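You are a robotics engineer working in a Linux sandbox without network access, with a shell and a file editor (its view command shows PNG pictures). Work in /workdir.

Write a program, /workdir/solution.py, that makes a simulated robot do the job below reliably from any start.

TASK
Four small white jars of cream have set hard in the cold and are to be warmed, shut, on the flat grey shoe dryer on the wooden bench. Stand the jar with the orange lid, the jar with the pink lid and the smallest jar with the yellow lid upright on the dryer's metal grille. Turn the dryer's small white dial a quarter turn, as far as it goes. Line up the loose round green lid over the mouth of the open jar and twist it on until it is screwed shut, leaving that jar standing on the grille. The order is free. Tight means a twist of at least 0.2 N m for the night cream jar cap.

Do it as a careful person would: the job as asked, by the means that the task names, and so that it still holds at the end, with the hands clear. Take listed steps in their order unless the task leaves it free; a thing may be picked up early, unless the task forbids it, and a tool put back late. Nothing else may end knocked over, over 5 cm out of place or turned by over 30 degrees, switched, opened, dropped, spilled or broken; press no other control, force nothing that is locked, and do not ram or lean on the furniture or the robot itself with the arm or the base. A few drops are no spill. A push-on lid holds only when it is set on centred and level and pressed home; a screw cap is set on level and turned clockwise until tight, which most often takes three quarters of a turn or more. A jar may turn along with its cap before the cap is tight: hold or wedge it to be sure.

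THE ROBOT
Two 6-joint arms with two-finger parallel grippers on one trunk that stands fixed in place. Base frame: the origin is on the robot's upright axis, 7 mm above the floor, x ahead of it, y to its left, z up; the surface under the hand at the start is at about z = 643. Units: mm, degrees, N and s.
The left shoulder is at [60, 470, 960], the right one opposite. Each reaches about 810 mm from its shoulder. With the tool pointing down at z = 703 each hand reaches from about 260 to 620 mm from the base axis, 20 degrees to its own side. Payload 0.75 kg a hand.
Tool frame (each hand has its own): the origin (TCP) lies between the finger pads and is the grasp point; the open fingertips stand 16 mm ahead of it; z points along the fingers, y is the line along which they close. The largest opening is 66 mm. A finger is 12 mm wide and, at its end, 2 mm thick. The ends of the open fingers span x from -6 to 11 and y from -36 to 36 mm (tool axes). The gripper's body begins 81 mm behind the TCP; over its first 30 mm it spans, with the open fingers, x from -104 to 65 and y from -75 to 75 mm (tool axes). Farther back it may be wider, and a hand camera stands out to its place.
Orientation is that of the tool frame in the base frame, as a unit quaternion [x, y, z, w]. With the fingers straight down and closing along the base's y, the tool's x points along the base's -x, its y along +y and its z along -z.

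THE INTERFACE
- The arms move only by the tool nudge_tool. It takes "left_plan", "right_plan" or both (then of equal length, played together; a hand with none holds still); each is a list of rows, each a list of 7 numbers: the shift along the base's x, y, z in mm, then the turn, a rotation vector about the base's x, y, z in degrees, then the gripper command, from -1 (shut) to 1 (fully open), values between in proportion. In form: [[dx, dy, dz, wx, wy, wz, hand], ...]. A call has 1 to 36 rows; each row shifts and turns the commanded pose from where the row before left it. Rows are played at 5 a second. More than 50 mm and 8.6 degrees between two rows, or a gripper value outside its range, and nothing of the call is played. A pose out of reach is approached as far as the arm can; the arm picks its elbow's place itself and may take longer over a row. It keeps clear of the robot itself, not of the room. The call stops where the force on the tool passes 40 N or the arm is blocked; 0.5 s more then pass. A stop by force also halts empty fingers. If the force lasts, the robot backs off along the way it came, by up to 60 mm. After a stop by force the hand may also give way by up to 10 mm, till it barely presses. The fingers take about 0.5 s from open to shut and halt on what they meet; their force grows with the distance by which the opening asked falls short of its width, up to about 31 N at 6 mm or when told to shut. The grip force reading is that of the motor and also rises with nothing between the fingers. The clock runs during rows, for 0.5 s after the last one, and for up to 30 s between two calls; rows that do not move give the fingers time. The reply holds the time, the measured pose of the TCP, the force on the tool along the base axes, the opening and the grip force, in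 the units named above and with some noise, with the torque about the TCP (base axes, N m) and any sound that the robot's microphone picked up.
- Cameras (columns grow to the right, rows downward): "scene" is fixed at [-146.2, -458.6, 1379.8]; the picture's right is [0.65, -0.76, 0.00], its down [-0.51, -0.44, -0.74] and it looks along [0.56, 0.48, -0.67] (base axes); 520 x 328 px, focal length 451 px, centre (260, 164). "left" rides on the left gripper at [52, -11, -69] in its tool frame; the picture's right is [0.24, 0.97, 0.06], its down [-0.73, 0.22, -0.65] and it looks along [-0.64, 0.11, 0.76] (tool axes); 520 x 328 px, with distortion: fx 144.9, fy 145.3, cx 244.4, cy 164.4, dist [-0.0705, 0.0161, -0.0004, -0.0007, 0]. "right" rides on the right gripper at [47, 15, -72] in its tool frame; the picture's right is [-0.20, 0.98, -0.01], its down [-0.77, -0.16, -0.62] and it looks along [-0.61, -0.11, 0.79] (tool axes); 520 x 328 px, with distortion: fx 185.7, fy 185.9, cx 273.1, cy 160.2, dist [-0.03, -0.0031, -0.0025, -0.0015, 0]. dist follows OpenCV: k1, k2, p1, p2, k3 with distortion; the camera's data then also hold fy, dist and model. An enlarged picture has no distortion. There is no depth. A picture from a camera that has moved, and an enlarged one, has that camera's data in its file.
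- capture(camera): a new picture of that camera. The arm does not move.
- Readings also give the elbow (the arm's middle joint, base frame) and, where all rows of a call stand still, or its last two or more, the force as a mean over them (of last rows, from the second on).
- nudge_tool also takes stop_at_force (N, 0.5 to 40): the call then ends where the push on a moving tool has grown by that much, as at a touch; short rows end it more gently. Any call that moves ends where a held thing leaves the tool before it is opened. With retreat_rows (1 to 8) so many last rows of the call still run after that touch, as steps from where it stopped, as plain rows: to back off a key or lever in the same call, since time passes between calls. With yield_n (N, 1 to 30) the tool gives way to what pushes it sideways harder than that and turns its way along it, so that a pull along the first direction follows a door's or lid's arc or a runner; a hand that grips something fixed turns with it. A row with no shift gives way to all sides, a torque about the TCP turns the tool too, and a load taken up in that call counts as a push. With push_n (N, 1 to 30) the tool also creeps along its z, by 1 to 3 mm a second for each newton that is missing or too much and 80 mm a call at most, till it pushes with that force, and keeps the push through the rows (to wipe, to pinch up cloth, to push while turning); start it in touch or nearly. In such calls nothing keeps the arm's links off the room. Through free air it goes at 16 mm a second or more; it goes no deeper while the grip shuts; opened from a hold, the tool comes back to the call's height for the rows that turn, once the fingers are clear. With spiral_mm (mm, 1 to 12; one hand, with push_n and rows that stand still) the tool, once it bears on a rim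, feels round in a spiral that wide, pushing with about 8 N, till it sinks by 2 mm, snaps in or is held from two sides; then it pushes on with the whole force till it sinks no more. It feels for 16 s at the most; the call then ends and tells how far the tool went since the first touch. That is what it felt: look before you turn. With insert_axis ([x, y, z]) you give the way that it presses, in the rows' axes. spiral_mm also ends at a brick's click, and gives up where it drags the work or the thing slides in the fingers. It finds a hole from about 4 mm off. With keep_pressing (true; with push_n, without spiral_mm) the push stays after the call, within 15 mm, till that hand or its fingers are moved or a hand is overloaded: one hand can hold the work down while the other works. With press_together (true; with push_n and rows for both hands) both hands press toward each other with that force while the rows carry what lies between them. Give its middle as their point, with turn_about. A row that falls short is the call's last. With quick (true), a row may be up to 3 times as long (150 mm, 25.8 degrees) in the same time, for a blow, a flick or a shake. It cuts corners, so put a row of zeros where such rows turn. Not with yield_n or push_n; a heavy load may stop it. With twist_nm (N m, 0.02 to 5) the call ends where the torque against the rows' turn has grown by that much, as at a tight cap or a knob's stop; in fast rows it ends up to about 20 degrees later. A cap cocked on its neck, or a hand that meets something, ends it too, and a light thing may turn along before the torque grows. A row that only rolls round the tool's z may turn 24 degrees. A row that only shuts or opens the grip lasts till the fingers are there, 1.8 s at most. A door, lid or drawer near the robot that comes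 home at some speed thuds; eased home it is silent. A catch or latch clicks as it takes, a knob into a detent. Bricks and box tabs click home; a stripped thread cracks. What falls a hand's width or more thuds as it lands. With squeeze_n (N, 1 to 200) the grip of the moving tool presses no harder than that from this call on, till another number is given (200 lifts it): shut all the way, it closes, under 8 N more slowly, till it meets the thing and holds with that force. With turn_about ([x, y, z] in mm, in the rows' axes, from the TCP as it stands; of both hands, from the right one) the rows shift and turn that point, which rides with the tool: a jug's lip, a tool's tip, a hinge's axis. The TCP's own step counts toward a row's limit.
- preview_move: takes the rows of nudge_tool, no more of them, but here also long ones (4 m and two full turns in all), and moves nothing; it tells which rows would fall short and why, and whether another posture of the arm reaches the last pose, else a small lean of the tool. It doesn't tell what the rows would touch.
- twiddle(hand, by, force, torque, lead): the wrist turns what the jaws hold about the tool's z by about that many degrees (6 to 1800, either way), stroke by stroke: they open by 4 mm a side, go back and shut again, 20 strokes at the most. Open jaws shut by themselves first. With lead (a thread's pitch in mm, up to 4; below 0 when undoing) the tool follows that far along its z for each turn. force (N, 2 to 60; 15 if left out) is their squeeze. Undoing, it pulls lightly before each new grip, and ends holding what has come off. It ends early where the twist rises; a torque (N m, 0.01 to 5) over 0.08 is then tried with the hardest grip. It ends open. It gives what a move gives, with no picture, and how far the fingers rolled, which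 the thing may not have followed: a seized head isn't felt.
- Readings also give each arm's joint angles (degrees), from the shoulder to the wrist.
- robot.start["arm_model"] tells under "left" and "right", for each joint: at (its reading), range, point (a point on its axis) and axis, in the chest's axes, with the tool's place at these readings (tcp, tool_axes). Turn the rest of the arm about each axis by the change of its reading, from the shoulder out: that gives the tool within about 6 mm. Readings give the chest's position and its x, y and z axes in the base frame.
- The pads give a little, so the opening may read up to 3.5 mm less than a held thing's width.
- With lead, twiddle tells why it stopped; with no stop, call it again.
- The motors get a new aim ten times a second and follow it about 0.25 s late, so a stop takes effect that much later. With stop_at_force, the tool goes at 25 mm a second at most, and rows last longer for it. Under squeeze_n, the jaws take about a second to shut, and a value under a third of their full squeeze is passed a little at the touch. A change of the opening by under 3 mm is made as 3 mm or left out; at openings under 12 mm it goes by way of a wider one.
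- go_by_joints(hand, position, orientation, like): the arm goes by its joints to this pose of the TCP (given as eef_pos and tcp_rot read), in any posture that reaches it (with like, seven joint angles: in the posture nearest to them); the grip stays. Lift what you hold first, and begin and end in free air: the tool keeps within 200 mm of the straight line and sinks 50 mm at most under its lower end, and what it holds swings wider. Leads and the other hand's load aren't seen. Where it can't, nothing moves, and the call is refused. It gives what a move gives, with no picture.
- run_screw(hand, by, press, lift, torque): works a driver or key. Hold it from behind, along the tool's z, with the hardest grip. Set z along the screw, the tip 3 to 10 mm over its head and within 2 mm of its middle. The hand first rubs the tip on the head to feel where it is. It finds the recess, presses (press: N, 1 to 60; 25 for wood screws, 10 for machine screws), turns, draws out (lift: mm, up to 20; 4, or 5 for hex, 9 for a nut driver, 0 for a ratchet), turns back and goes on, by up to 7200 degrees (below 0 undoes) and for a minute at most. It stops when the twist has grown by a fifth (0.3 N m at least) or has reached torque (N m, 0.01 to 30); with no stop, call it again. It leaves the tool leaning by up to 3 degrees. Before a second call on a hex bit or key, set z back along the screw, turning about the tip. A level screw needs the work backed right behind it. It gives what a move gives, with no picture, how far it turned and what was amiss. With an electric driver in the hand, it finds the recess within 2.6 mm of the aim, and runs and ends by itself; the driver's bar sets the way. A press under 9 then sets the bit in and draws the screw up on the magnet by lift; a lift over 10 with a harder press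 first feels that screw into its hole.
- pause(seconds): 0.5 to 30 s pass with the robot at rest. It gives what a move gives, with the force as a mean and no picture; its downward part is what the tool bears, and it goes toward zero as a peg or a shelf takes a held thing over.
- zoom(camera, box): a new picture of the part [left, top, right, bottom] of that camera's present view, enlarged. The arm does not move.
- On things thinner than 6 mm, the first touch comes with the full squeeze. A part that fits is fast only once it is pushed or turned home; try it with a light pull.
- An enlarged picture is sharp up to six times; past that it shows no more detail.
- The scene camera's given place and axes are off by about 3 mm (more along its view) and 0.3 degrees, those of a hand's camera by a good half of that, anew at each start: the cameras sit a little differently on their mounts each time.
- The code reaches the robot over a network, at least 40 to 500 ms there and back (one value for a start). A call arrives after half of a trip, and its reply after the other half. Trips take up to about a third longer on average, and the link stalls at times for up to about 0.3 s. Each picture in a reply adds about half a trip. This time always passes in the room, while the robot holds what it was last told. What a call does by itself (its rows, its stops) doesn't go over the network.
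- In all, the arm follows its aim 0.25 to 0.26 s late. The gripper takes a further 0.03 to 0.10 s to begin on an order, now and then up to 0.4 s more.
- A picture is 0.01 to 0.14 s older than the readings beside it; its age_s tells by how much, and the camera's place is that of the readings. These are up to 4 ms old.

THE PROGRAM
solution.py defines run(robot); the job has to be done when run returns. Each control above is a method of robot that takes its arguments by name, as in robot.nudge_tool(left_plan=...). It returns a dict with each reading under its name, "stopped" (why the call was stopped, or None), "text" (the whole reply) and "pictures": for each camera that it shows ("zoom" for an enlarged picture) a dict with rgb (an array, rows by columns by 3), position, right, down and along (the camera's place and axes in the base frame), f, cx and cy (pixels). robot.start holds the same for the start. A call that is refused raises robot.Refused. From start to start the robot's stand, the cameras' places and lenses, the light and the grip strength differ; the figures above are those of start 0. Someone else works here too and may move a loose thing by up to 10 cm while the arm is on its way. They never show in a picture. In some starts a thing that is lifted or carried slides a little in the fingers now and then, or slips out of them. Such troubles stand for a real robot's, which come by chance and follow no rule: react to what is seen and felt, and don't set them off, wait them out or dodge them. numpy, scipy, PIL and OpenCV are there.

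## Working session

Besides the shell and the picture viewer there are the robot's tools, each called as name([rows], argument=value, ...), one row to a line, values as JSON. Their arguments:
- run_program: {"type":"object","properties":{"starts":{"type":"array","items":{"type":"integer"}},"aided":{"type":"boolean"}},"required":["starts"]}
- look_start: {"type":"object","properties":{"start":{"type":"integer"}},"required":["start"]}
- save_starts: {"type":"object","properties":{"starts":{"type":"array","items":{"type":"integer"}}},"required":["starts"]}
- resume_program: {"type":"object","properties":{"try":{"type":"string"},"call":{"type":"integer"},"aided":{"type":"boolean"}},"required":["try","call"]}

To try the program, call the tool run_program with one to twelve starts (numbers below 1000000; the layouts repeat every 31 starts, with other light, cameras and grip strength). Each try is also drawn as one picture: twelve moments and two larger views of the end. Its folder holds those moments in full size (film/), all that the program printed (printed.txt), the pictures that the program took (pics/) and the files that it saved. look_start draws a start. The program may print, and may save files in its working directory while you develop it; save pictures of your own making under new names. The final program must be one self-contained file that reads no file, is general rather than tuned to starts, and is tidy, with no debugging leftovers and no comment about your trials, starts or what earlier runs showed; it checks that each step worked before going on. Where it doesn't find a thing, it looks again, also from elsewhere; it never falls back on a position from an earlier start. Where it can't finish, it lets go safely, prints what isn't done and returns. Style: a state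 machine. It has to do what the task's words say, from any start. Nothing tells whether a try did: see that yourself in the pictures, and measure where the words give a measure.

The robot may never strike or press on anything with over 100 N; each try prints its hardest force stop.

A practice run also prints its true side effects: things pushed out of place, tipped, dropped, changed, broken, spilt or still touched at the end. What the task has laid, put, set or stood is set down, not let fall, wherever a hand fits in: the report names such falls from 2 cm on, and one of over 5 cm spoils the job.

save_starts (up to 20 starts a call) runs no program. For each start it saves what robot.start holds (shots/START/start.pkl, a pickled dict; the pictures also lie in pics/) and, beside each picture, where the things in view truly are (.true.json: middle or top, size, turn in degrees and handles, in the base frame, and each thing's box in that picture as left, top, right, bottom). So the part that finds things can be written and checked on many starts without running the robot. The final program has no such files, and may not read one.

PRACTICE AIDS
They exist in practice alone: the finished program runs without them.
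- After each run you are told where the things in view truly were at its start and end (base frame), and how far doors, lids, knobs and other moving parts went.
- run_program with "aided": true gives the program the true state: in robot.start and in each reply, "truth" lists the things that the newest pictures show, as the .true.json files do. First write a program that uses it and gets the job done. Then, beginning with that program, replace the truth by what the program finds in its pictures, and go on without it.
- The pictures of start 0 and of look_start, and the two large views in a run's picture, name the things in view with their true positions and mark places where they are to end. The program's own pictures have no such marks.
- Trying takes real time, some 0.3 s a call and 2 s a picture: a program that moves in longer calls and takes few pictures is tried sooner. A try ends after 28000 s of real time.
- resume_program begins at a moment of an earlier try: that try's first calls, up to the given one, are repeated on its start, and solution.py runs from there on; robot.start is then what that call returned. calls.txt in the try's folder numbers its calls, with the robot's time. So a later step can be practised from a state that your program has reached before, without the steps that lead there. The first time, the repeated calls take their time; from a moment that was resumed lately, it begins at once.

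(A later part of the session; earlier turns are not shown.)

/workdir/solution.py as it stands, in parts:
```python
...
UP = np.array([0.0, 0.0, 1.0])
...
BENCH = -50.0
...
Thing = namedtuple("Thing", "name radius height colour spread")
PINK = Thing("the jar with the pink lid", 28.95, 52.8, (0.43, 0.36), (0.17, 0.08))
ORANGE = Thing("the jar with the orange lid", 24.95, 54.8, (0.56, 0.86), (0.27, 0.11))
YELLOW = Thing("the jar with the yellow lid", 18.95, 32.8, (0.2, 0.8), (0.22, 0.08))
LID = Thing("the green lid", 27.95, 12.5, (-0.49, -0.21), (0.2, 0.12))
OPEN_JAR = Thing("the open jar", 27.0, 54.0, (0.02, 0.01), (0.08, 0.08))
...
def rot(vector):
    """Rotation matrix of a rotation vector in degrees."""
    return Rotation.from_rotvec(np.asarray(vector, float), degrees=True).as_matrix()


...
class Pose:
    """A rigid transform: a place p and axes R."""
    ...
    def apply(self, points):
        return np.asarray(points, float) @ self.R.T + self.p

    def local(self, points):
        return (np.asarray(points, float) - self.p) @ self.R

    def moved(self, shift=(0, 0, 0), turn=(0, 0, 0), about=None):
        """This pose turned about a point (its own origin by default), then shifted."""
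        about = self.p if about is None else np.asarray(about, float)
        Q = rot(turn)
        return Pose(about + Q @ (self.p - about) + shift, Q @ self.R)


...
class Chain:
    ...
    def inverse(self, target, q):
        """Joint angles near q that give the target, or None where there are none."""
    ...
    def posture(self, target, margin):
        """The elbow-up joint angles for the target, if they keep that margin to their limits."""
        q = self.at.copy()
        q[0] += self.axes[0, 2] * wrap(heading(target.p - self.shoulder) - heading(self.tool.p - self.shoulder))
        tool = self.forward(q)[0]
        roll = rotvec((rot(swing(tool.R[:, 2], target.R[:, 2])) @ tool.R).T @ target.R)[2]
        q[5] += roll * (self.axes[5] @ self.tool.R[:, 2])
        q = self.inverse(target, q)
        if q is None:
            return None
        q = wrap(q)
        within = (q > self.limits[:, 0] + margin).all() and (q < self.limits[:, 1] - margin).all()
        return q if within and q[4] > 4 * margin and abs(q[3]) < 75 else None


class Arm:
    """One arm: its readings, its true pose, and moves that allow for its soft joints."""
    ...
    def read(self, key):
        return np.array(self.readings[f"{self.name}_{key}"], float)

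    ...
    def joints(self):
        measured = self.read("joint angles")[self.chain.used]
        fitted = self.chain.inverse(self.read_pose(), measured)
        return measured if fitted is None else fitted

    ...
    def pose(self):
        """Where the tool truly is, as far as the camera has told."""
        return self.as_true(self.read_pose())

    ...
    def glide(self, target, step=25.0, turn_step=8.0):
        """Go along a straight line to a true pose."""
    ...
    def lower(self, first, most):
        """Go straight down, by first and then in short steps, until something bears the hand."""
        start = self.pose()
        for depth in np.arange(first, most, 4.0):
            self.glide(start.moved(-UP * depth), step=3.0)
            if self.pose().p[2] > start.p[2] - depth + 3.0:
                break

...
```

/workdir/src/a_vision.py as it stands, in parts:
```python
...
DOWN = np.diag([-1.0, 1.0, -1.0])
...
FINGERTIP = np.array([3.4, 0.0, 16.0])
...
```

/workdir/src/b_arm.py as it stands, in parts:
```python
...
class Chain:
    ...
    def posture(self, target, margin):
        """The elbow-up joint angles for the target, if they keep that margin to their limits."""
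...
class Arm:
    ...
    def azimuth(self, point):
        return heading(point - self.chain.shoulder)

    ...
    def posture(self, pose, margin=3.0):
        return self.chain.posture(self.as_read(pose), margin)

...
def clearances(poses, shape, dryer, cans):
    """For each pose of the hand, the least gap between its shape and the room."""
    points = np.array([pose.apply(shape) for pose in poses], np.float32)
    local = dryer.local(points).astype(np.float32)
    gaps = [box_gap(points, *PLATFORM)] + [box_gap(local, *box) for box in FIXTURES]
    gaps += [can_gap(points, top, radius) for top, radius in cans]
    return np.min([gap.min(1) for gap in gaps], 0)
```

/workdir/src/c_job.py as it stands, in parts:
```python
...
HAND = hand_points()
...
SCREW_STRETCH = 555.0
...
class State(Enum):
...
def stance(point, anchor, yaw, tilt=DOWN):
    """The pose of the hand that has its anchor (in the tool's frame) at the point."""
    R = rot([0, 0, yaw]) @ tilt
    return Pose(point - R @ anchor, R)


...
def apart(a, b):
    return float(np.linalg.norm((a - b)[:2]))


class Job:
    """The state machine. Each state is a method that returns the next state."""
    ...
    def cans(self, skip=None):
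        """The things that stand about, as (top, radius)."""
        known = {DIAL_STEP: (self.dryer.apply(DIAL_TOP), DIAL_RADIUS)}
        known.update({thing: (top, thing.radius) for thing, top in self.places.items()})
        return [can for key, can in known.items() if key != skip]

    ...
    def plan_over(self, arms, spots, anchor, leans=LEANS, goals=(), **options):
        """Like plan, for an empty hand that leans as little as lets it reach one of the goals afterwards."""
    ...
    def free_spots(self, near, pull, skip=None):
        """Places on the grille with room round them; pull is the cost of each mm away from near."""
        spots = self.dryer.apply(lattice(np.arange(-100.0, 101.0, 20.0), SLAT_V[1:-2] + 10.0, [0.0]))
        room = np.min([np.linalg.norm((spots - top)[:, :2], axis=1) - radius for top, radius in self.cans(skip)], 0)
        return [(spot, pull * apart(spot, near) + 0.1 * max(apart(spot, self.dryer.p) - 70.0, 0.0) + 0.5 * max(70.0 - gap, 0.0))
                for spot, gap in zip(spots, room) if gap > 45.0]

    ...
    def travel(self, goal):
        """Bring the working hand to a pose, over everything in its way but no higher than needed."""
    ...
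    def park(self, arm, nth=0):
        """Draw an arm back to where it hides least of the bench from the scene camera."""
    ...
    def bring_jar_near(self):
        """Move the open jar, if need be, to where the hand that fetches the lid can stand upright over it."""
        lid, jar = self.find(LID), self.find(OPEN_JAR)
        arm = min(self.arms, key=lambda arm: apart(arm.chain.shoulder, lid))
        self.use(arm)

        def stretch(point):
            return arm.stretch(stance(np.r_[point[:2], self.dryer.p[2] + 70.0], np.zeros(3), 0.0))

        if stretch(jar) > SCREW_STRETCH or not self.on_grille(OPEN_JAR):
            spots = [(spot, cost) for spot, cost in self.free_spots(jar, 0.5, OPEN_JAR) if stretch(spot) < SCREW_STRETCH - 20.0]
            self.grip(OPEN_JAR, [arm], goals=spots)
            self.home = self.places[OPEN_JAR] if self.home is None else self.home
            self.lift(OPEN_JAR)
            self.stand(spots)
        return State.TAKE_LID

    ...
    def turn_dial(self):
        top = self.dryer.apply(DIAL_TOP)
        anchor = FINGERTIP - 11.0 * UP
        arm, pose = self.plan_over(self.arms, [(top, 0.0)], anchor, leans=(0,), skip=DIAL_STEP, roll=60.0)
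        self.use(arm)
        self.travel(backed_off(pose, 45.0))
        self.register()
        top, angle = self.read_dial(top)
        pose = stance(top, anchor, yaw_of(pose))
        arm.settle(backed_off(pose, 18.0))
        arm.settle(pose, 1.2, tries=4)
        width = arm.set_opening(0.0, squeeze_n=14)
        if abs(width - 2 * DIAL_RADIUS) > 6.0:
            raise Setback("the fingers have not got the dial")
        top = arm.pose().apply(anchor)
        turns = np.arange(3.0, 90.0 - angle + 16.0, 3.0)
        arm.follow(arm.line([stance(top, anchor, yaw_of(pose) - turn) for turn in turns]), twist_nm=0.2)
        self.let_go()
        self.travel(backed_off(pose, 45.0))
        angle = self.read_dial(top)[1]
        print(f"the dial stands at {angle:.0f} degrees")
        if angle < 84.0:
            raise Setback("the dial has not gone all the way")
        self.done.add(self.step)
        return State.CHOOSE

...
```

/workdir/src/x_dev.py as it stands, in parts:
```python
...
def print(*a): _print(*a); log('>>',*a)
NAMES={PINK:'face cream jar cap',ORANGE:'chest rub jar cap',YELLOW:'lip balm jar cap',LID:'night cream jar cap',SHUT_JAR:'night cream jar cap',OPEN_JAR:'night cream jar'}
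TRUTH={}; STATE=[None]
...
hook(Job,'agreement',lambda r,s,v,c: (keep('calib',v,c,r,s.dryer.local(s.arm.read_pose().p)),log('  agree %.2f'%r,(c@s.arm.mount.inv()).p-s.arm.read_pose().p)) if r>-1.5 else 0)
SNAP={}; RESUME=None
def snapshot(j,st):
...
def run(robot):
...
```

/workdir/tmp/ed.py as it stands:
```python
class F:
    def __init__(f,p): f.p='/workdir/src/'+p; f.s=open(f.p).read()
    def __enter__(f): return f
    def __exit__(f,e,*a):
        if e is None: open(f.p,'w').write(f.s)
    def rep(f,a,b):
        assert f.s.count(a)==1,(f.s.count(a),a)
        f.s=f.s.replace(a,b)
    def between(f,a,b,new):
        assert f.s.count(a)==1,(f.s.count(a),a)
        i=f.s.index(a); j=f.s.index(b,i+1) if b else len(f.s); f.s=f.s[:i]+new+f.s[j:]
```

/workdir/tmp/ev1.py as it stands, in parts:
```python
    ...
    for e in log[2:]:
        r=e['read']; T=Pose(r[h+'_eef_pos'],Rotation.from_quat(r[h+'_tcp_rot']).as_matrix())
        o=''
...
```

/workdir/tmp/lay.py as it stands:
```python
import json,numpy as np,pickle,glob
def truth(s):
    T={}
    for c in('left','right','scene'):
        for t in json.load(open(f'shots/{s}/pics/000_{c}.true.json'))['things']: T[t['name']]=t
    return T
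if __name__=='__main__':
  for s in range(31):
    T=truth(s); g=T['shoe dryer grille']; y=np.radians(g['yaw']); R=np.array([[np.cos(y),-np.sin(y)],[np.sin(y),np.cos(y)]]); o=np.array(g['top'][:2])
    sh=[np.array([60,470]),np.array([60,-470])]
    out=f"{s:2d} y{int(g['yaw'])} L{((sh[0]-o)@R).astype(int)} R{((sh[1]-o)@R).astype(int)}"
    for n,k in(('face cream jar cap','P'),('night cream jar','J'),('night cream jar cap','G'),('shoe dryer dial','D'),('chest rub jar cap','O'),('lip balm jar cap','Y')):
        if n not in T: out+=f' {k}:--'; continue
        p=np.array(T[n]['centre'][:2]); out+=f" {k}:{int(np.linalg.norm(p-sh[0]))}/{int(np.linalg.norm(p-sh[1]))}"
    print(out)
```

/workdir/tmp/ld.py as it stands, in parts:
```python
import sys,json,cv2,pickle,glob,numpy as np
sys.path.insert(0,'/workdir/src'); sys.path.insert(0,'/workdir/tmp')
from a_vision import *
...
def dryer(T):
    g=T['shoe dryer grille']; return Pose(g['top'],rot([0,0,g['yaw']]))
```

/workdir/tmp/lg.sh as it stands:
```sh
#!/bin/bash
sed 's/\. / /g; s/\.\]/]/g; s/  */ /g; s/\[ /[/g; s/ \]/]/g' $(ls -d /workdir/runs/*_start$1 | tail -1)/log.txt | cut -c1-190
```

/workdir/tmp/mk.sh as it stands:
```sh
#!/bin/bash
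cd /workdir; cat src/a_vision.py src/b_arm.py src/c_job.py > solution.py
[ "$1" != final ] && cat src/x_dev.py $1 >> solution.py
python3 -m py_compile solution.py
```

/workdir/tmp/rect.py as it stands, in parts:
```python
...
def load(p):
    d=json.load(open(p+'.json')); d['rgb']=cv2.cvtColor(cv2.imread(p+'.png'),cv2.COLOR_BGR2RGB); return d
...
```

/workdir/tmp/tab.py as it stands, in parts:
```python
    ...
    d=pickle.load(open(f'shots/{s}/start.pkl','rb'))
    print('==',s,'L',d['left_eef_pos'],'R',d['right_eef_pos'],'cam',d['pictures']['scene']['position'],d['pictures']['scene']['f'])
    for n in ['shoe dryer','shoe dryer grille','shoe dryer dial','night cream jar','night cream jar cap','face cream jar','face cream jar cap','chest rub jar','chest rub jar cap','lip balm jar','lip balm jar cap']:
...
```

```bash
cd /workdir && bash tmp/lg.sh 0 | grep -A22 -m1 '== TIGHTEN' | cut -c1-120; bash tmp/lg.sh 6 | grep -E 'bear 32|== TIGH' | cut -c1-120 | sed 's/jar.*cap [^]]*]//'; for s in 0 5 6 10; do bash tmp/lg.sh $s | grep -E 'agree' | tr '\n' ' '; echo; done;  bash tmp/lg.sh 10 | head -24 | grep -v agree | cut -c1-110
```

```text
== TIGHTEN call 95 t 132.2 cpu 3
 plan right [-22 -97 77] lean 0 q [51 52 64 4 64 -151] gap 61.0
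 correct [-0.1 -0.6 -0.8] [0 -0.2 -0.6]
 measure greenJ [-18.9 -96.8 56.1] err [0.5 -1.1 -3.1]
 measure greenJ [-19.5 -95.9 59.3] err [-0.1 -0.2 0.1]
 bear 10 [-19 -95 60] F [0 0 -2] tw 0.01 jar [-19 -96] cap [-19 -96 53] t0 rel 70
 bear 20 [-18 -96 58] F [13 16 10] tw 0.03 [0 -0.1 -0.5] jar [-19 -96] cap [-19 -96 53] t0 rel 70
 bear 30 [-18 -96 58] F [2 -1 15] tw 0.09 [0 0 -0.7] jar [-19 -97] cap [-19 -97 53] t0 rel 70
 bear 32 [-17 -97 57] F [15 19 26] tw 0.21 [-0 0.3 -0.6] jar [-19 -98] cap [-19 -98 52] t0 rel 82
 bear 32 [-17 -98 57] F [-1 -3 24] tw 0.21 [0 0.5 -0.6] jar [-19 -98] cap [-19 -98 52] t0 rel 95
 bear 32 [-16 -99 57] F [4 6 28] tw 0.19 [0.1 0.5 -0.6] jar [-18 -98] cap [-18 -98 52] t0 rel 110
 bear 32 [-16 -99 57] F [7 12 28] tw 0.28 [0.1 0.5 -0.6] jar [-18 -98] cap [-18 -98 52] t0 rel 124
 bear 32 [-16 -99 56] F [7 11 26] tw 0.25 [0.1 0.4 -0.7] jar [-17 -98] cap [-17 -98 52] t0 rel 140
 bear 32 [-15 -100 56] F [4 9 27] tw 0.30 [0.1 0.3 -1] jar [-17 -99] cap [-17 -98 52] t0 rel 154
 bear 32 [-15 -100 56] F [-4 -1 29] tw 0.48 [0.1 0.1 -0.9] jar [-16 -99] cap [-16 -99 52] t0 rel 161
 bear 32 [-13 -101 56] F [-7 -6 30] tw 0.45 [0 0 -0.8] jar [-14 -99] cap [-14 -99 52] t0 rel 161
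 STOP call 126 stopped in row 4 (right hand): the force on the tool passed its limit at 40 N (the readings are from afte
>> TIGHTEN: stopped in row 4 (right hand): the force on the tool passed its limit at 40 N (the readings are from after t
== RECOVER call 126 t 187.4 cpu 3
== FIND_LID call 128 t 191.4 cpu 3
== TIGHTEN call 128 t 191.4 cpu 3
 plan right [-18 -99 75] lean 0 q [51 51 65 5 64 -152] gap 59.0
 correct [0.3 0.3 0.3] [0 -0 0.1]
== TIGHTEN call 66 t 96.0 cpu 3
 bear 32 [-94 -99 57] F [-10 -6 23] tw 0.13 [0.1 -0.2 -0.3]  t0 rel 134
 bear 32 [-94 -99 57] F [13 4 31] tw 0.13 [0 0 -0.3]  t0 rel 148
 bear 32 [-92 -99 57] F [-0 0 28] tw 0.10 [-0 0.2 -0.3]  t0 rel 161
 bear 32 [-90 -98 56] F [13 4 32] tw 0.20 [-0.2 0.1 -0.2]  t0 rel 169
 bear 32 [-89 -98 57] F [-7 -3 29] tw 0.28 [-0.1 -0.3 0]  t0 rel 172
 bear 32 [-88 -100 56] F [4 -1 34] tw 0.34 [-0.1 -0.1 0.1]  t0 rel 174
 bear 32 [-88 -101 56] F [5 -0 35] tw 0.34 [-0.1 -0.2 -0]  t0 rel 177
 bear 32 [-89 -102 57] F [-16 -7 28] tw 0.29 [-0 -0.1 -0.1]  t0 rel 177
== TIGHTEN call 98 t 152.4 cpu 3
 bear 32 [-86 -109 56] F [17 7 28] tw 0.38 [0.1 0.2 -0.3]  t0 rel 179
 bear 32 [-86 -108 56] F [4 1 25] tw 0.22 [0.1 0.1 -0.6]  t0 rel 179
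 bear 32 [-84 -105 56] F [15 4 30] tw 0.18 [-0.1 -0.1 -1.1]  t1 rel 179
 bear 32 [-81 -103 56] F [8 -2 28] tw 0.19 [-0.4 -0.6 -1.1]  t1 rel 178
 bear 32 [-79 -103 56] F [12 -1 30] tw 0.33 [-0.5 -0.7 -1.2]  t1 rel 178
 bear 32 [-78 -105 56] F [12 -2 31] tw 0.27 [-0.4 -0.7 -1.3]  t1 rel 179
 bear 32 [-79 -108 57] F [-17 -11 24] tw 0.27 [-0.1 -0.6 -1.1]  t1 rel 179
 bear 32 [-79 -111 57] F [3 -3 36] tw 0.35 [0.2 -0.8 -1.2]  t1 rel 179
 bear 32 [-79 -115 56] F [-2 -3 34] tw 0.29 [0.5 -0.8 -1.2]  t1 rel 179
 bear 32 [-80 -119 56] F [5 1 35] tw 0.35 [0.8 -0.8 -1.1]  t1 rel 179
 bear 32 [-82 -121 56] F [-12 -3 29] tw 0.20 [1.1 -0.8 -1]  t1 rel 179
 bear 32 [-83 -123 57] F [-4 3 32] tw 0.33 [1.1 -0.7 -0.8]  t1 rel 179
 agree -0.79 [-19.5 -1.6 -3.1]  agree -0.00 [0.5 0.1 -3.1]  agree -0.87 [20.4 1.7 -3.1]  agree -1.20 [-22.9 -7.3 0.4]  agree 2.38 [-3 -5.6 0.4]  agree -0.62 [16.9 -3.9 0.4] 
 agree -0.05 [-9.7 -10.2 -2]  agree 0.91 [5 3.4 -2]  agree -1.06 [19.6 17 -2] 
 agree -0.41 [-13.6 19.2 -0.5]  agree 1.45 [2 6.7 -0.5]  agree -0.71 [17.5 -5.9 -0.5] 
 agree -0.77 [-23 -0.7 -2.5]  agree 1.68 [-3 -0.2 -2.5]  agree -0.60 [17 0.3 -2.5] 
== SURVEY call 0 t 0 cpu 0
 noted open[-80 -94]e0 green[90 -96]e0 orange[306 -135]e3 yellow[309 -15]e2 pink[-195 -120]e3
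== FIND_LID call 11 t 11.1 cpu 1
== BRING_JAR_NEAR call 11 t 11.1 cpu 1
 plan right [25 -71 103] lean 8 q [28 48 63 0 61 -0] gap 56.0
 plan right [25 -71 103] lean 8 q [28 48 63 0 61 -0] gap 56.0
 plan right [25 -71 103] lean 8 q [28 48 63 0 61 -0] gap 56.0
 correct [-3 -0.2 -2.5] [-4.5 -0.3 1.8]
 plan right [-83 -91 52] lean 16 q [36 55 62 5 45 -2] gap 34.0
 correct [-1.3 1.1 -2.5] [0.4 -0.6 0.4]
 measure open [-80.3 -94.3 54] err [0 0 0]
 measure open [-80.3 -94.3 54] err [0 0 0]
 shut 50.6 grip 30.7
 load [4.2 -0 -3.2] [-15.8 0.2 -54.8] w 50.6 err [-1.4 -0.3 -0.2]
>> BRING_JAR_NEAR: there is no clear way to bring a hand there
== RECOVER call 41 t 41.0 cpu 3
 load [4.2 -0 -3.2] [-15.8 0.2 -54.8] w 50.6 err [-1.4 -0.3 -0.2]
 plan right [-83 -90 62] lean 16 q [36 54 60 5 48 -2] gap 44.0
 correct [-0.3 -0.4 0.1] [-0.2 0.1 -0]
 load [4.2 -0 -3.2] [-15.8 0.2 -54.8] w 50.6 err [-0.3 -0.5 0.1]
 measure open [-83.3 -93.1 54] err [0 0 0]
```

```bash
cd /workdir && for s in 0 5 6; do echo start $s; bash tmp/lg.sh $s | grep -E 'bear (12|32)|== TIGH' | sed -E 's/.*F \[-?[0-9]+ -?[0-9]+ (-?[0-9]+)\] tw ([-0-9.]+).* t([0-9]+) rel ([0-9]+)/\1N:\2@\4/; s/== TIGH.*/|/' | tr '\n' ' '; echo; done; cat tmp/stiff.py | head -20; python3 -c "
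import sys; sys.path.insert(0,'tmp')
from lay import truth
T=truth(0)
for n in T:
    if 'night' in n or 'lip' in n: print(T[n])
import pickle
for e in pickle.load(open('runs/020_start5/data.pkl','rb'))[-1:]: print(e['truth']['night cream jar cap'])"
```

```text
start 0
9N:0.15@263 8N:0.05@267 6N:0.13@283 11N:0.13@310 13N:0.13@339 12N:0.09@9 | 26N:0.21@82 24N:0.21@95 28N:0.19@110 28N:0.28@124 26N:0.25@140 27N:0.30@154 29N:0.48@161 30N:0.45@161 | 25N:0.44@166 27N:0.26@167 24N:0.33@167 28N:0.38@167 | 27N:0.38@167 26N:0.42@167 30N:0.46@167 30N:0.42@166 31N:0.43@166 29N:0.46@166 33N:0.39@167 | 28N:0.46@168 26N:0.42@168 25N:0.38@168 28N:0.39@168 27N:0.47@168 31N:0.39@168 30N:0.41@168 29N:0.39@168 32N:0.43@168 33N:0.42@168 34N:0.28@168 35N:0.49@168 
start 5
14N:0.05@256 10N:0.17@285 7N:0.16@303 9N:0.09@319 10N:0.22@345 | 25N:0.17@44 25N:0.13@59 27N:0.05@73 28N:0.09@85 26N:0.06@100 30N:0.21@114 33N:0.36@126 33N:0.48@132 34N:0.44@132 34N:0.39@133 34N:0.48@133 38N:0.43@133 
start 6
11N:0.09@286 8N:0.13@318 11N:0.03@345 10N:0.17@9 12N:0.09@33 11N:0.08@62 14N:0.16@92 10N:0.17@120 | 23N:0.13@134 31N:0.13@148 28N:0.10@161 32N:0.20@169 29N:0.28@172 34N:0.34@174 35N:0.34@177 28N:0.29@177 | 28N:0.38@179 25N:0.22@179 30N:0.18@179 28N:0.19@178 30N:0.33@178 31N:0.27@179 24N:0.27@179 36N:0.35@179 34N:0.29@179 35N:0.35@179 29N:0.20@179 32N:0.33@179 
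import sys,pickle
exec(open('src/a_vision.py').read()+open('src/b_arm.py').read())
np.set_printoptions(precision=2,suppress=True,linewidth=200)
for s,h in ((8,'right'),(5,'left')):
    st=pickle.load(open(f'shots/{s}/start.pkl','rb'))
    ch=Chain(st['arm_model'][h],Pose(st['chest position'],np.array(st['chest axes']).T))
    g=[t for t in json.load(open(f'shots/{s}/pics/000_scene.true.json'))['things'] if t['name']=='shoe dryer grille'][0] if (json:=__import__('json')) else 0
    D=Pose(g['top'],rot([0,0,g['yaw']]))
    for uv,seq in zip(([150,-110],[40,-20]),pickle.load(open(f'runs/007_start{s}/steps.pkl','rb'))):
        p=D.apply([*uv,100]); d=p-ch.shoulder; q=ch.inverse(Pose(p,rot([0,0,np.degrees(np.arctan2(d[1],d[0]))])@DOWN),ch.at)
        J=ch.forward(q)[1]; e=seq[:,:6]-seq[:,6:12]
        F=seq[:,12:15]; M=seq[:,15:18]
        rad=unit(np.r_[d[:2],0]); tan=np.cross(UP,rad)
        Y=np.c_[F@rad,F@tan,F[:,2],M@rad,M@tan,M[:,2]]
        A=np.c_[e,np.ones(len(e))]; K=np.linalg.lstsq(A,Y,rcond=None)[0]
        print(s,'R',np.linalg.norm(d[:2]).round(),'q',q.round(),'resid',(Y-A@K).std(0)); print(K.T[:3]); print('arms',(J[:3,[1,2,4]].T@np.c_[rad,UP]*180/np.pi).round())
{'name': 'lip balm jar', 'centre': [501.0, -360.0, 657.0], 'size': [36.0, 34.0, 29.0], 'yaw': -158.0, 'tilt': 0, 'foot_top_z': [643.0, 672.0], 'box': [420, 242, 440, 255]}
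{'name': 'night cream jar', 'centre': [390.0, 20.0, 720.0], 'size': [54.0, 51.0, 54.0], 'yaw': -175.0, 'tilt': 0, 'foot_top_z': [693.0, 747.0], 'box': [238, 149, 264, 182]}
{'name': 'lip balm jar cap', 'centre': [501.0, -360.0, 669.0], 'size': [38.0, 38.0, 13.0], 'yaw': -158.0, 'tilt': 0, 'foot_top_z': [663.0, 676.0], 'box': [422, 231, 444, 250]}
{'name': 'night cream jar cap', 'centre': [405.0, -149.0, 699.0], 'size': [56.0, 56.0, 13.0], 'yaw': -175.0, 'tilt': 0, 'foot_top_z': [693.0, 705.0], 'box': [304, 194, 332, 218]}
{'name': 'night cream jar cap', 'centre': [373.0, 608.0, 760.0], 'size': [56.0, 56.0, 13.0], 'yaw': -68.0, 'tilt': 0, 'foot_top_z': [754.0, 766.0]}
```

```bash
cd /workdir && cat > tmp/fake.py <<'E'
"""Planning-only check: an ideal robot and perfect sight."""
import sys,pickle,json,time,traceback
sys.path.insert(0,'/workdir/tmp')
from lay import truth
exec(compile(''.join(open(f'/workdir/src/{n}.py').read() for n in('a_vision','b_arm','c_job')),'solution.py','exec'))
np.set_printoptions(precision=0,suppress=True,linewidth=200)
N={PINK:('face cream jar cap',(-195,-115)),ORANGE:('chest rub jar cap',(300,-125)),YELLOW:('lip balm jar cap',(310,-5)),LID:('night cream jar cap',(90,-95)),OPEN_JAR:('night cream jar',(-80,-95))}
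class Robot:
    class Refused(Exception): pass
    def __init__(s,n): s.start=pickle.load(open(f'/workdir/shots/{n}/start.pkl','rb'))
def play(s,rows,**o):
    for r in rows:
        s.aim=s.aim.moved(r[:3],r[3:6])
        q=s.chain.inverse(s.aim,s.q)
        if q is None or (q<s.chain.limits[:,0]).any() or (q>s.chain.limits[:,1]).any(): OUT.add(f'LIMIT {CUR[0]} {q}' if not any(o.startswith(f'LIMIT {CUR[0]}') for o in OUT) else '')
        if q is not None: s.q=q
    s.readings[s.name+'_eef_pos']=s.aim.p; s.readings[s.name+'_tcp_rot']=Rotation.from_matrix(s.aim.R).as_quat()
Arm.play=play; Arm.joints=lambda s:s.q
def bear(s,f,turn=0,*a,**k):
    for _ in range(4): s.play([np.r_[0,0,0,s.aim.R[:,2]*turn/4]])
Arm.bear=bear; Arm.twist=lambda s:.4 if CUR[0]=='TIGHTEN' and s.pose().p[2]<JOB.dryer.p[2]+78 else 0.; Arm.lower=lambda s,a,b:s.glide(s.pose().moved(-8*UP))
Arm.set_opening=lambda s,o,**k: 2*JOB.r-1
Job.register=Job.check_load=lambda s:None
def measure(s,th,top,reach):
    s.r=th.radius; u,v,z=s.dryer.local(top); top=np.r_[top[:2],s.dryer.p[2]+th.height+(0 if -150<u<220 and abs(v)<160 else BENCH)]
    return top
Job.measure=measure
def calibrate(s):
    s.travel(s.calibration_pose(0.0) if hasattr(s,'calibration_pose') else s.plan_over([s.arm],[(s.dryer.apply([u,v,0.]),0.1*math.hypot(u,v+20)) for u in(-60,0,60) for v in(-70,-20)],np.array([-42.,0,110]),lead=0.)[1]); s.arm.cast=0
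Job.calibrate=calibrate
def read_dial(s,top): s.r=16; s.nd=getattr(s,'nd',-1)+1; return top,90.*(s.nd>0)
Job.read_dial=read_dial
def survey(s):
    for a in s.arms: s.park(a)
    return State.CHOOSE
Job.survey=survey
CUR=[None]
for st in State:
    if hasattr(Job,st.name.lower()):
        def mk(st,old):
            def f(s): CUR[0]=st.name; return old(s)
            return f
        setattr(Job,st.name.lower(),mk(st,getattr(Job,st.name.lower())))
_plan=Job.plan
def plan(s,*a,**k):
    r=_plan(s,*a,**k); L.append(f"{r[0].name[0]}{round(math.degrees(math.acos(-r[1].R[2,2].clip(-1,1))))}"); return r
Job.plan=plan
_p=print
def print(*a):
    if 'N m' not in a[0] and 'dial stands' not in a[0]: OUT.add(a[0].replace('there is no clear way','NCW').replace('the jar with the ','')[:60])
def one(n,seed=None):
    global JOB,OUT,L
    OUT=set(); L=[]; T=truth(n); g=T['shoe dryer grille']; j=JOB=Job(Robot(n)); j.dryer=Pose(g['top'],rot([0,0,g['yaw']]))
    for a in j.arms: a.q=a.chain.inverse(a.aim,a.read('joint angles')[a.chain.used]); a.play([])
    for th,(name,uv) in N.items():
        j.places[th]=measure(j,th,np.array(T[name]['centre']) if name in T else j.dryer.apply([*uv,0]),0)
    note=''
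    if seed is not None:
        rng=np.random.default_rng(seed*100+n); th=list(N)[(seed+n)%5]
        for _ in range(500):
            p=measure(j,th,j.places[th]+rot([0,0,rng.uniform(0,360)])[0]*rng.uniform(50,100),0); u,v,z=j.dryer.local(p); r=th.radius+8
            ok=(abs(u)<150-r and abs(v)<160-r) if th in(LID,OPEN_JAR) else (-240+r<u<430-r and v>-180+r and not -150-r<u<220+r)
            if ok and all(apart(p,o)>t.radius+r+5 for t,o in j.places.items() if t is not th): j.places[th]=p; note=f'{th.name.split()[-2]}{int(u),int(v)}'; break
    try: j.run()
    except Exception: OUT.add(traceback.format_exc()[-400:])
    return n,note,' '.join(L),sorted(OUT-{''})
if __name__=='__main__':
    from multiprocessing import Pool
    seeds=[None] if sys.argv[1]=='-' else range(int(sys.argv[1]))
    res=Pool(2).starmap(one,[(n,s) for s in seeds for n in([int(a) for a in sys.argv[2:]] or range(31))])
    for r in res:
        if r[3] or sys.argv[2:]: _p(*r)
    _p(sum(bool(r[3]) for r in res),'of',len(res))
E
cat > tmp/p.py <<'E'
from ed import F
with F('c_job.py') as f:
    f.rep("spots = [(spot, cost) for spot, cost in self.free_spots(jar, 0.5, OPEN_JAR) if stretch(spot) < SCREW_STRETCH - 20.0]",
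     "spots = [(spot, cost + 2.0 * max(stretch(spot) - SCREW_STRETCH + 20.0, 0.0))\n                     for spot, cost in self.free_spots(jar, 0.3, OPEN_JAR)]")
with F('x_dev.py') as f:
    f.rep("SNAP={};","RAW=[]\nhook(Arm,'play',lambda r,s,*a,**k: r or RAW.append((s.name,STATE[0].name,s.aim.p,s.aim.R,s.joints(),s.read('force'),s.read('moment'))))\nSNAP={'raw':RAW};")
E
python3 tmp/p.py; export OMP_NUM_THREADS=1; time python3 tmp/fake.py -
```

```text
0  r0 r16 r16 r16 r16 r16 r0 r0 r0 r0 r0 r0 r0 r0 r0 r0 l16 l16 l16 l16 l16 l16 r0 r0 r0 r0 r0 ['BRING_JAR_NEAR: the hand does not get to its place', 'Not done: screw the green lid on tight', 'Not done: stand orange lid on the grille', 'Not done: stand pink lid on the grille', 'Not done: stand yellow lid on the grille', 'Not done: turn the dial as far as it goes', 'TAKE_JAR: the hand does not get to its place', 'TURN_DIAL: the hand does not get to its place']
1  r8 r22 r22 r22 r22 r22 r8 r8 r8 r8 r8 r8 r8 r8 r8 r8 l16 l0 l16 l16 l16 l16 r0 r0 r0 r0 r0 ['BRING_JAR_NEAR: the hand does not get to its place', 'Not done: screw the green lid on tight', 'Not done: stand orange lid on the grille', 'Not done: stand pink lid on the grille', 'Not done: stand yellow lid on the grille', 'Not done: turn the dial as far as it goes', 'TAKE_JAR: the hand does not get to its place', 'TURN_DIAL: the hand does not get to its place']
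2  r0 r0 r0 r0 r0 r0 r0 r0 r0 r0 r0 r0 r0 r0 r0 r0 l28 l16 l28 l28 l28 l28 r0 r0 r0 r0 r0 ['Not done: screw the green lid on tight', 'Not done: stand orange lid on the grille', 'Not done: stand pink lid on the grille', 'Not done: stand yellow lid on the grille', 'Not done: turn the dial as far as it goes', 'TAKE_JAR: the hand does not get to its place', 'TAKE_LID: the hand does not get to its place', 'TURN_DIAL: the hand does not get to its place']
3  r0 r0 r0 r0 r0 r0 r0 r0 r0 r0 r0 r0 r0 r0 r0 r0 l16 l0 l16 l16 l16 l16 r0 r0 r0 r0 r0 ['Not done: screw the green lid on tight', 'Not done: stand orange lid on the grille', 'Not done: stand pink lid on the grille', 'Not done: stand yellow lid on the grille', 'Not done: turn the dial as far as it goes', 'TAKE_JAR: the hand does not get to its place', 'TAKE_LID: the hand does not get to its place', 'TURN_DIAL: the hand does not get to its place']
4  r0 r0 r0 r0 r0 r0 r0 r0 r0 r0 r0 r0 r0 r0 r0 r0 l28 l8 l28 l28 l28 l28 r0 r0 r0 r0 r0 ['Not done: screw the green lid on tight', 'Not done: stand orange lid on the grille', 'Not done: stand pink lid on the grille', 'Not done: stand yellow lid on the grille', 'Not done: turn the dial as far as it goes', 'TAKE_JAR: the hand does not get to its place', 'TAKE_LID: the hand does not get to its place', 'TURN_DIAL: the hand does not get to its place']
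5  l0 l0 l0 l0 l0 l0 l0 l16 l16 l16 l16 l16 l16 l16 l0 l0 l0 l0 l0 l0 l0 l0 l0 l0 ['Not done: screw the green lid on tight', 'Not done: stand orange lid on the grille', 'Not done: stand pink lid on the grille', 'Not done: stand yellow lid on the grille', 'Not done: turn the dial as far as it goes', 'STAND_JAR: the hand does not get to its place', 'TAKE_JAR: NCW to bring a hand there', 'TAKE_JAR: the hand does not get to its place', 'TIGHTEN: the hand does not get to its place', 'TURN_DIAL: the hand does not get to its place']
6   ['FINISH: the hand does not get to its place', 'Not done: screw the green lid on tight', 'Not done: stand orange lid on the grille', 'Not done: stand pink lid on the grille', 'Not done: stand yellow lid on the grille', 'Not done: turn the dial as far as it goes', 'SURVEY: the hand does not get to its place']
7   ['FINISH: the hand does not get to its place', 'Not done: screw the green lid on tight', 'Not done: stand orange lid on the grille', 'Not done: stand pink lid on the grille', 'Not done: stand yellow lid on the grille', 'Not done: turn the dial as far as it goes', 'SURVEY: the hand does not get to its place']
8  r0 r0 r0 r0 r0 r0 r0 r0 r0 r0 r0 r0 r0 r0 r0 r0 r28 r28 r28 r28 r28 r28 r28 r0 r0 r0 r0 r0 ['Not done: screw the green lid on tight', 'Not done: stand orange lid on the grille', 'Not done: stand pink lid on the grille', 'Not done: stand yellow lid on the grille', 'Not done: turn the dial as far as it goes', 'STAND_JAR: the hand does not get to its place', 'TAKE_JAR: the hand does not get to its place', 'TAKE_LID: the hand does not get to its place', 'TURN_DIAL: the hand does not get to its place']
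9  r0 r0 r0 r0 r0 r0 r0 r0 r0 r0 r0 r0 r0 r8 r8 r8 r8 r8 r8 r8 r0 r0 r0 r0 r0 ['Not done: screw the green lid on tight', 'Not done: stand pink lid on the grille', 'Not done: stand yellow lid on the grille', 'Not done: turn the dial as far as it goes', 'STAND_JAR: the hand does not get to its place', 'TAKE_JAR: the hand does not get to its place', 'TAKE_LID: the hand does not get to its place', 'TURN_DIAL: the hand does not get to its place']
10  r8 r22 r22 r22 r22 r22 r8 r8 r8 r8 r8 r16 r16 r16 r16 r16 r0 r0 r0 r0 r0 ['BRING_JAR_NEAR: the hand does not get to its place', 'Not done: screw the green lid on tight', 'Not done: stand orange lid on the grille', 'Not done: stand pink lid on the grille', 'Not done: stand yellow lid on the grille', 'Not done: turn the dial as far as it goes', 'TAKE_JAR: NCW to bring a hand there', 'TAKE_JAR: the hand does not get to its place', 'TURN_DIAL: the hand does not get to its place']
11   ['FINISH: the hand does not get to its place', 'Not done: screw the green lid on tight', 'Not done: stand orange lid on the grille', 'Not done: stand pink lid on the grille', 'Not done: stand yellow lid on the grille', 'Not done: turn the dial as far as it goes', 'SURVEY: the hand does not get to its place']
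12   ['FINISH: the hand does not get to its place', 'Not done: screw the green lid on tight', 'Not done: stand orange lid on the grille', 'Not done: stand pink lid on the grille', 'Not done: stand yellow lid on the grille', 'Not done: turn the dial as far as it goes', 'SURVEY: the hand does not get to its place']
13  l0 l0 l0 l0 l0 l0 l0 l0 l0 l0 l0 l0 l0 l0 l0 l0 l0 l0 l0 l0 l0 l0 l0 l0 ['Not done: screw the green lid on tight', 'Not done: stand orange lid on the grille', 'Not done: stand pink lid on the grille', 'Not done: stand yellow lid on the grille', 'Not done: turn the dial as far as it goes', 'RECOVER: a pose is out of reach', 'STAND_JAR: the hand does not get to its place', 'TAKE_JAR: NCW to bring a hand there', 'TAKE_JAR: the hand does not get to its place', 'TIGHTEN: the hand does not get to its place', 'TURN_DIAL: the hand does not get to its place']
14  r0 r0 r0 r0 r0 r0 r0 r0 r0 r0 r0 r0 r0 r0 r0 r0 l16 l16 l16 l16 l16 l16 r0 r0 r0 r0 r0 ['Not done: screw the green lid on tight', 'Not done: stand orange lid on the grille', 'Not done: stand pink lid on the grille', 'Not done: stand yellow lid on the grille', 'Not done: turn the dial as far as it goes', 'TAKE_JAR: the hand does not get to its place', 'TAKE_LID: the hand does not get to its place', 'TURN_DIAL: the hand does not get to its place']
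15  r0 r0 r0 r0 r0 r0 r0 r0 r0 r0 r0 r0 r0 r0 r0 r0 r0 r0 r0 r0 ['Not done: screw the green lid on tight', 'Not done: stand yellow lid on the grille', 'Not done: turn the dial as far as it goes', 'TAKE_JAR: the hand does not get to its place', 'TAKE_LID: the hand does not get to its place', 'TURN_DIAL: the hand does not get to its place']
16  r0 r0 r0 r0 r0 r0 r0 r0 r0 r0 r0 r0 r0 r0 r0 r0 r22 r22 r22 r22 r22 r22 r22 r0 r0 r0 r0 r0 ['Not done: screw the green lid on tight', 'Not done: stand orange lid on the grille', 'Not done: stand pink lid on the grille', 'Not done: stand yellow lid on the grille', 'Not done: turn the dial as far as it goes', 'STAND_JAR: the hand does not get to its place', 'TAKE_JAR: the hand does not get to its place', 'TAKE_LID: the hand does not get to its place', 'TURN_DIAL: the hand does not get to its place']
17  r0 r0 r0 r0 r0 r0 r0 r0 r0 r0 r0 r0 r0 r0 r0 r0 r0 r0 r0 r0 r0 r0 ['Not done: screw the green lid on tight', 'Not done: stand pink lid on the grille', 'Not done: turn the dial as far as it goes', 'STAND_JAR: the hand does not get to its place', 'TAKE_JAR: the hand does not get to its place', 'TAKE_LID: the hand does not get to its place', 'TURN_DIAL: the hand does not get to its place']
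18  r0 r0 r0 r0 r0 r0 r16 r16 r0 r0 r0 r0 r0 r8 r8 r8 r8 r8 r8 r8 r0 r0 r0 r0 r0 ['Not done: screw the green lid on tight', 'Not done: stand pink lid on the grille', 'Not done: stand yellow lid on the grille', 'Not done: turn the dial as far as it goes', 'STAND_JAR: the hand does not get to its place', 'TAKE_JAR: the hand does not get to its place', 'TAKE_LID: the hand does not get to its place', 'TURN_DIAL: the hand does not get to its place']
19  r0 r0 r0 r0 r0 r0 r0 r0 r0 r0 r0 r0 r0 r0 r0 r0 r22 r22 r22 r22 r22 r22 r22 r0 r0 r0 r0 r0 ['Not done: screw the green lid on tight', 'Not done: stand orange lid on the grille', 'Not done: stand pink lid on the grille', 'Not done: stand yellow lid on the grille', 'Not done: turn the dial as far as it goes', 'STAND_JAR: the hand does not get to its place', 'TAKE_JAR: the hand does not get to its place', 'TAKE_LID: the hand does not get to its place', 'TURN_DIAL: the hand does not get to its place']
20   ['FINISH: the hand does not get to its place', 'Not done: screw the green lid on tight', 'Not done: stand orange lid on the grille', 'Not done: stand pink lid on the grille', 'Not done: stand yellow lid on the grille', 'Not done: turn the dial as far as it goes', 'SURVEY: the hand does not get to its place']
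21  r0 r0 r0 r0 r0 r0 r8 r8 r8 r8 r8 r0 r0 r0 r0 r0 l34 l16 l34 l34 l34 l34 r0 r0 r0 r0 r0 ['Not done: screw the green lid on tight', 'Not done: stand orange lid on the grille', 'Not done: stand pink lid on the grille', 'Not done: stand yellow lid on the grille', 'Not done: turn the dial as far as it goes', 'TAKE_JAR: the hand does not get to its place', 'TAKE_LID: the hand does not get to its place', 'TURN_DIAL: the hand does not get to its place']
22  r0 r0 r0 r0 r0 r0 r0 r0 r0 r0 r0 r0 r0 r0 r0 r0 r0 r0 r0 r0 r0 r0 r0 r0 r0 r0 r0 r0 ['Not done: screw the green lid on tight', 'Not done: stand orange lid on the grille', 'Not done: stand pink lid on the grille', 'Not done: stand yellow lid on the grille', 'Not done: turn the dial as far as it goes', 'STAND_JAR: the hand does not get to its place', 'TAKE_JAR: the hand does not get to its place', 'TAKE_LID: the hand does not get to its place', 'TURN_DIAL: the hand does not get to its place']
23   ['FINISH: the hand does not get to its place', 'Not done: screw the green lid on tight', 'Not done: stand orange lid on the grille', 'Not done: stand pink lid on the grille', 'Not done: stand yellow lid on the grille', 'Not done: turn the dial as far as it goes', 'SURVEY: the hand does not get to its place']
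24  r0 r8 r8 r8 r8 r8 r8 r8 ['BRING_JAR_NEAR: the hand does not get to its place', 'Not done: screw the green lid on tight', 'Not done: stand orange lid on the grille', 'Not done: stand pink lid on the grille', 'Not done: stand yellow lid on the grille', 'Not done: turn the dial as far as it goes', 'RECOVER: the hand does not get to its place']
25  r0 r0 r0 r0 r0 r0 r0 r0 r0 r0 r0 r0 r0 r0 r0 r0 r8 r8 r8 r8 r8 r8 r8 r0 r0 r0 r0 r0 ['Not done: screw the green lid on tight', 'Not done: stand orange lid on the grille', 'Not done: stand pink lid on the grille', 'Not done: stand yellow lid on the grille', 'Not done: turn the dial as far as it goes', 'STAND_JAR: the hand does not get to its place', 'TAKE_JAR: the hand does not get to its place', 'TAKE_LID: the hand does not get to its place', 'TURN_DIAL: the hand does not get to its place']
26  r0 r16 r16 r16 r16 r16 r0 r0 r0 r0 r0 r0 r0 r0 r0 r0 l28 l8 l28 l28 l28 l28 r0 r0 r0 r0 r0 ['BRING_JAR_NEAR: the hand does not get to its place', 'Not done: screw the green lid on tight', 'Not done: stand orange lid on the grille', 'Not done: stand pink lid on the grille', 'Not done: stand yellow lid on the grille', 'Not done: turn the dial as far as it goes', 'TAKE_JAR: the hand does not get to its place', 'TURN_DIAL: the hand does not get to its place']
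27   ['FINISH: the hand does not get to its place', 'Not done: screw the green lid on tight', 'Not done: stand orange lid on the grille', 'Not done: stand pink lid on the grille', 'Not done: stand yellow lid on the grille', 'Not done: turn the dial as far as it goes', 'SURVEY: the hand does not get to its place']
28  r0 r8 r8 r8 r8 r8 r8 r8 ['BRING_JAR_NEAR: the hand does not get to its place', 'Not done: screw the green lid on tight', 'Not done: stand orange lid on the grille', 'Not done: stand pink lid on the grille', 'Not done: stand yellow lid on the grille', 'Not done: turn the dial as far as it goes', 'RECOVER: the hand does not get to its place']
29  r0 r0 r0 r0 r0 r0 r0 r0 r0 r0 r0 r0 r0 r0 r0 r0 l34 l16 l34 l34 l34 l34 r0 r0 r0 r0 r0 ['Not done: screw the green lid on tight', 'Not done: stand orange lid on the grille', 'Not done: stand pink lid on the grille', 'Not done: stand yellow lid on the grille', 'Not done: turn the dial as far as it goes', 'TAKE_JAR: the hand does not get to its place', 'TAKE_LID: the hand does not get to its place', 'TURN_DIAL: the hand does not get to its place']
30  r0 r8 r8 r8 r8 r8 r8 r8 ['BRING_JAR_NEAR: the hand does not get to its place', 'Not done: screw the green lid on tight', 'Not done: stand orange lid on the grille', 'Not done: stand pink lid on the grille', 'Not done: stand yellow lid on the grille', 'Not done: turn the dial as far as it goes', 'RECOVER: the hand does not get to its place']
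31 of 31
real	0m55.215s
user	1m46.590s
sys	0m1.475s
```

```bash
cd /workdir && sed -i 's/^CUR=\[None\]/CUR=[None]; JOINT_PLAY*=0/; s/OUT.add(a\[0\].replace/"Not done" in a[0] or OUT.add(JOB.step.replace("the jar with the ","")[:12]+":"+a[0].replace/; s/_p(\*r)/_p(*(r if sys.argv[2:] else (r[0],r[1],str(r[3])[:150])))/' tmp/fake.py; export OMP_NUM_THREADS=1; python3 tmp/fake.py - | tail -20
```

```text
5  ['stand yellow:TAKE_JAR: NCW to bring a hand there']
10  ['stand pink l:TAKE_JAR: NCW to bring a hand there']
13  ['stand yellow:TAKE_JAR: NCW to bring a hand there']
3 of 31
```

```bash
cd /workdir && cat > tmp/t6.py <<'E'
import fake; from fake import *
from builtins import print
for n,th,ai in((5,YELLOW,0),(10,PINK,1),(10,PINK,0)):
    one(n); j=fake.JOB; a=j.arms[ai]; top=j.places[th]; print(n,a.name,a.chain.limits.T,a.chain.wrist,j.dryer.local(top))
    for lean in(8,16,22,28,34,42,50):
        o=''
        for t in(-60,-30,0,30,60):
            p=stance(top,FINGERTIP-UP*19,a.azimuth(top)+t,rot([0,-lean,0])@DOWN); o+=f" | {a.stretch(p):.0f} g{clearances([p],HAND,j.dryer,j.cans(th))[0]:.0f} {'ok' if a.posture(p) is not None else '--'}"
        print(lean,o)
E
python3 tmp/t6.py
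```

```text
5 left [[-175. -104.    2. -175. -105. -175.]
 [ 175.   70.  178.  175.  126.  175.]] [  -0.    0. -200.] [296. -17. -17.]
8  | 641 g0 -- | 632 g2 -- | 628 g4 -- | 632 g8 -- | 641 g12 --
16  | 629 g-6 -- | 610 g-5 -- | 602 g-2 -- | 610 g5 -- | 629 g9 --
22  | 622 g-11 -- | 594 g-10 -- | 584 g-8 -- | 594 g1 -- | 622 g8 --
28  | 616 g-18 -- | 580 g-18 -- | 567 g-12 -- | 580 g-4 -- | 616 g8 --
34  | 611 g-22 -- | 567 g-22 -- | 551 g-18 ok | 567 g-10 -- | 611 g8 --
42  | 606 g-32 -- | 553 g-32 -- | 533 g-24 -- | 553 g-17 -- | 606 g8 --
50  | 604 g-35 -- | 543 g-34 -- | 519 g-26 -- | 543 g-19 -- | 604 g9 --
10 right [[-175. -104.    2. -175. -105. -175.]
 [ 175.   70.  178.  175.  126.  175.]] [  -0.   -0. -200.] [-197. -117.    3.]
8  | 656 g4 -- | 647 g3 -- | 644 g8 -- | 647 g20 -- | 656 g23 --
16  | 644 g4 -- | 624 g2 -- | 617 g7 -- | 624 g13 -- | 644 g13 --
22  | 636 g5 -- | 609 g1 -- | 598 g5 -- | 609 g9 -- | 636 g5 --
28  | 630 g5 -- | 594 g1 -- | 581 g2 -- | 594 g6 -- | 630 g-3 --
34  | 624 g6 -- | 581 g1 -- | 565 g1 ok | 581 g6 -- | 625 g-7 --
42  | 619 g6 -- | 566 g0 -- | 546 g1 -- | 567 g2 -- | 619 g-11 --
50  | 617 g5 -- | 555 g-2 -- | 531 g1 -- | 555 g-9 -- | 617 g-13 --
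10 left [[-175. -104.    2. -175. -105. -175.]
 [ 175.   70.  178.  175.  126.  175.]] [  -0.   -0. -200.] [-197. -117.    3.]
8  | 636 g22 -- | 627 g25 -- | 624 g10 -- | 627 g4 -- | 636 g3 --
16  | 624 g23 -- | 605 g26 -- | 597 g10 -- | 605 g4 -- | 624 g2 --
22  | 617 g24 -- | 589 g26 -- | 579 g10 -- | 589 g5 -- | 617 g1 --
28  | 610 g24 -- | 575 g26 -- | 561 g11 ok | 575 g5 -- | 610 g1 --
34  | 605 g22 -- | 562 g25 ok | 545 g11 ok | 562 g6 ok | 605 g1 --
42  | 600 g21 -- | 547 g23 ok | 526 g11 -- | 547 g6 ok | 600 g0 --
50  | 598 g20 -- | 536 g22 -- | 511 g10 -- | 536 g6 -- | 598 g-2 --
```

```bash
cd /workdir && cat > tmp/t6.py <<'E'
import fake; from fake import *
from builtins import print
for n,th,ai in((5,YELLOW,0),(36,YELLOW,0),(13,YELLOW,0)):
    one(n); j=fake.JOB; a=j.arms[ai]; top=j.places[th]; print(n,a.name,j.dryer.local(top))
    for depth in (19,11):
      for side in(0,-6,-12,-20,6,12,20):
        best=(-99,)
        for lean in range(0,56,4):
          for t in range(-20,91,5):
            p=stance(top,FINGERTIP-UP*depth,a.azimuth(top)+t,rot([side,0,0])@rot([0,-lean,0])@DOWN)
            if a.stretch(p)>612: continue
            g=clearances([p],HAND,j.dryer,j.cans(th))[0]
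            if g>best[0]:
                q=a.posture(p,1.)
                if q is not None: best=(round(float(g)),lean,t,q,int(a.stretch(p)))
        print(depth,side,*best,end=' | ')
      print()
E
python3 tmp/t6.py | sed 's/\. */ /g; s/  */ /g'
```

```text
5 left [296 -17 -17 ]
19 0 -4 28 15 [ 11 69 51 -14 35 27 ] 570 | 19 -6 -12 28 5 [ 7 68 53 7 31 0 ] 565 | 19 -12 -14 28 45 [ 12 69 52 -24 35 69 ] 568 | 19 -20 -14 28 60 [ 13 68 54 -34 32 95 ] 563 | 19 6 -1 32 15 [ 13 68 53 -29 33 39 ] 565 | 19 12 0 36 15 [ 15 69 55 -43 33 50 ] 562 | 19 20 -5 40 10 [ 16 68 59 -60 31 58 ] 554 | 
11 0 -1 28 25 [ 12 68 50 -21 39 43 ] 571 | 11 -6 -3 24 30 [ 11 69 48 -12 41 41 ] 575 | 11 -12 -7 20 30 [ 8 69 48 -0 41 32 ] 575 | 11 -20 -8 24 70 [ 14 68 51 -30 39 99 ] 570 | 11 6 2 28 15 [ 13 68 50 -23 39 33 ] 571 | 11 12 3 36 20 [ 16 68 54 -44 37 55 ] 564 | 11 20 0 40 15 [ 17 68 57 -59 36 60 ] 557 | 
36 left [310 -5 -17 ]
19 0 -5 36 5 [ 9 69 54 -10 22 14 ] 563 | 19 -6 -10 36 0 [ 7 69 54 16 22 -13 ] 563 | 19 -12 -14 36 30 [ 11 69 55 -27 23 59 ] 563 | 19 -20 -13 36 45 [ 13 69 56 -42 23 90 ] 560 | 19 6 -4 40 5 [ 11 68 58 -33 18 34 ] 556 | 19 12 -1 40 5 [ 13 69 56 -45 22 42 ] 559 | 19 20 -5 44 0 [ 14 68 61 -71 19 60 ] 550 | 
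11 0 -1 32 10 [ 10 69 51 -13 30 21 ] 569 | 11 -6 -8 36 30 [ 13 69 53 -33 29 61 ] 566 | 11 -12 -9 32 35 [ 11 68 52 -23 29 59 ] 567 | 11 -20 -9 40 50 [ 15 68 57 -57 28 110 ] 557 | 11 6 2 36 10 [ 12 68 54 -30 27 35 ] 563 | 11 12 2 40 10 [ 14 68 57 -48 26 50 ] 558 | 11 20 0 40 5 [ 15 69 57 -57 28 50 ] 558 | 
13 left [305 -17 -17 ]
19 0 6 32 45 [ 6 68 54 -38 44 77 ] 563 | 19 -6 8 36 55 [ 7 68 56 -46 43 96 ] 560 | 19 -12 6 36 65 [ 7 69 55 -47 45 109 ] 561 | 19 -20 4 40 70 [ 9 68 59 -59 43 130 ] 553 | 19 6 9 20 15 [ 2 68 50 -16 46 27 ] 572 | 19 12 7 32 10 [ 4 64 65 -41 29 44 ] 540 | 19 20 4 44 25 [ 9 68 62 -68 41 78 ] 547 | 
11 0 13 16 25 [ 0 69 46 -9 51 32 ] 578 | 11 -6 13 24 60 [ 4 69 49 -26 50 82 ] 573 | 11 -12 11 24 75 [ 5 69 49 -29 51 101 ] 573 | 11 -20 10 44 70 [ 10 69 59 -64 47 134 ] 553 | 11 6 17 16 10 [ 1 69 46 -12 51 18 ] 578 | 11 12 14 16 0 [ 2 68 48 -17 49 12 ] 574 | 11 20 10 44 25 [ 10 67 64 -68 41 79 ] 542 | 
```

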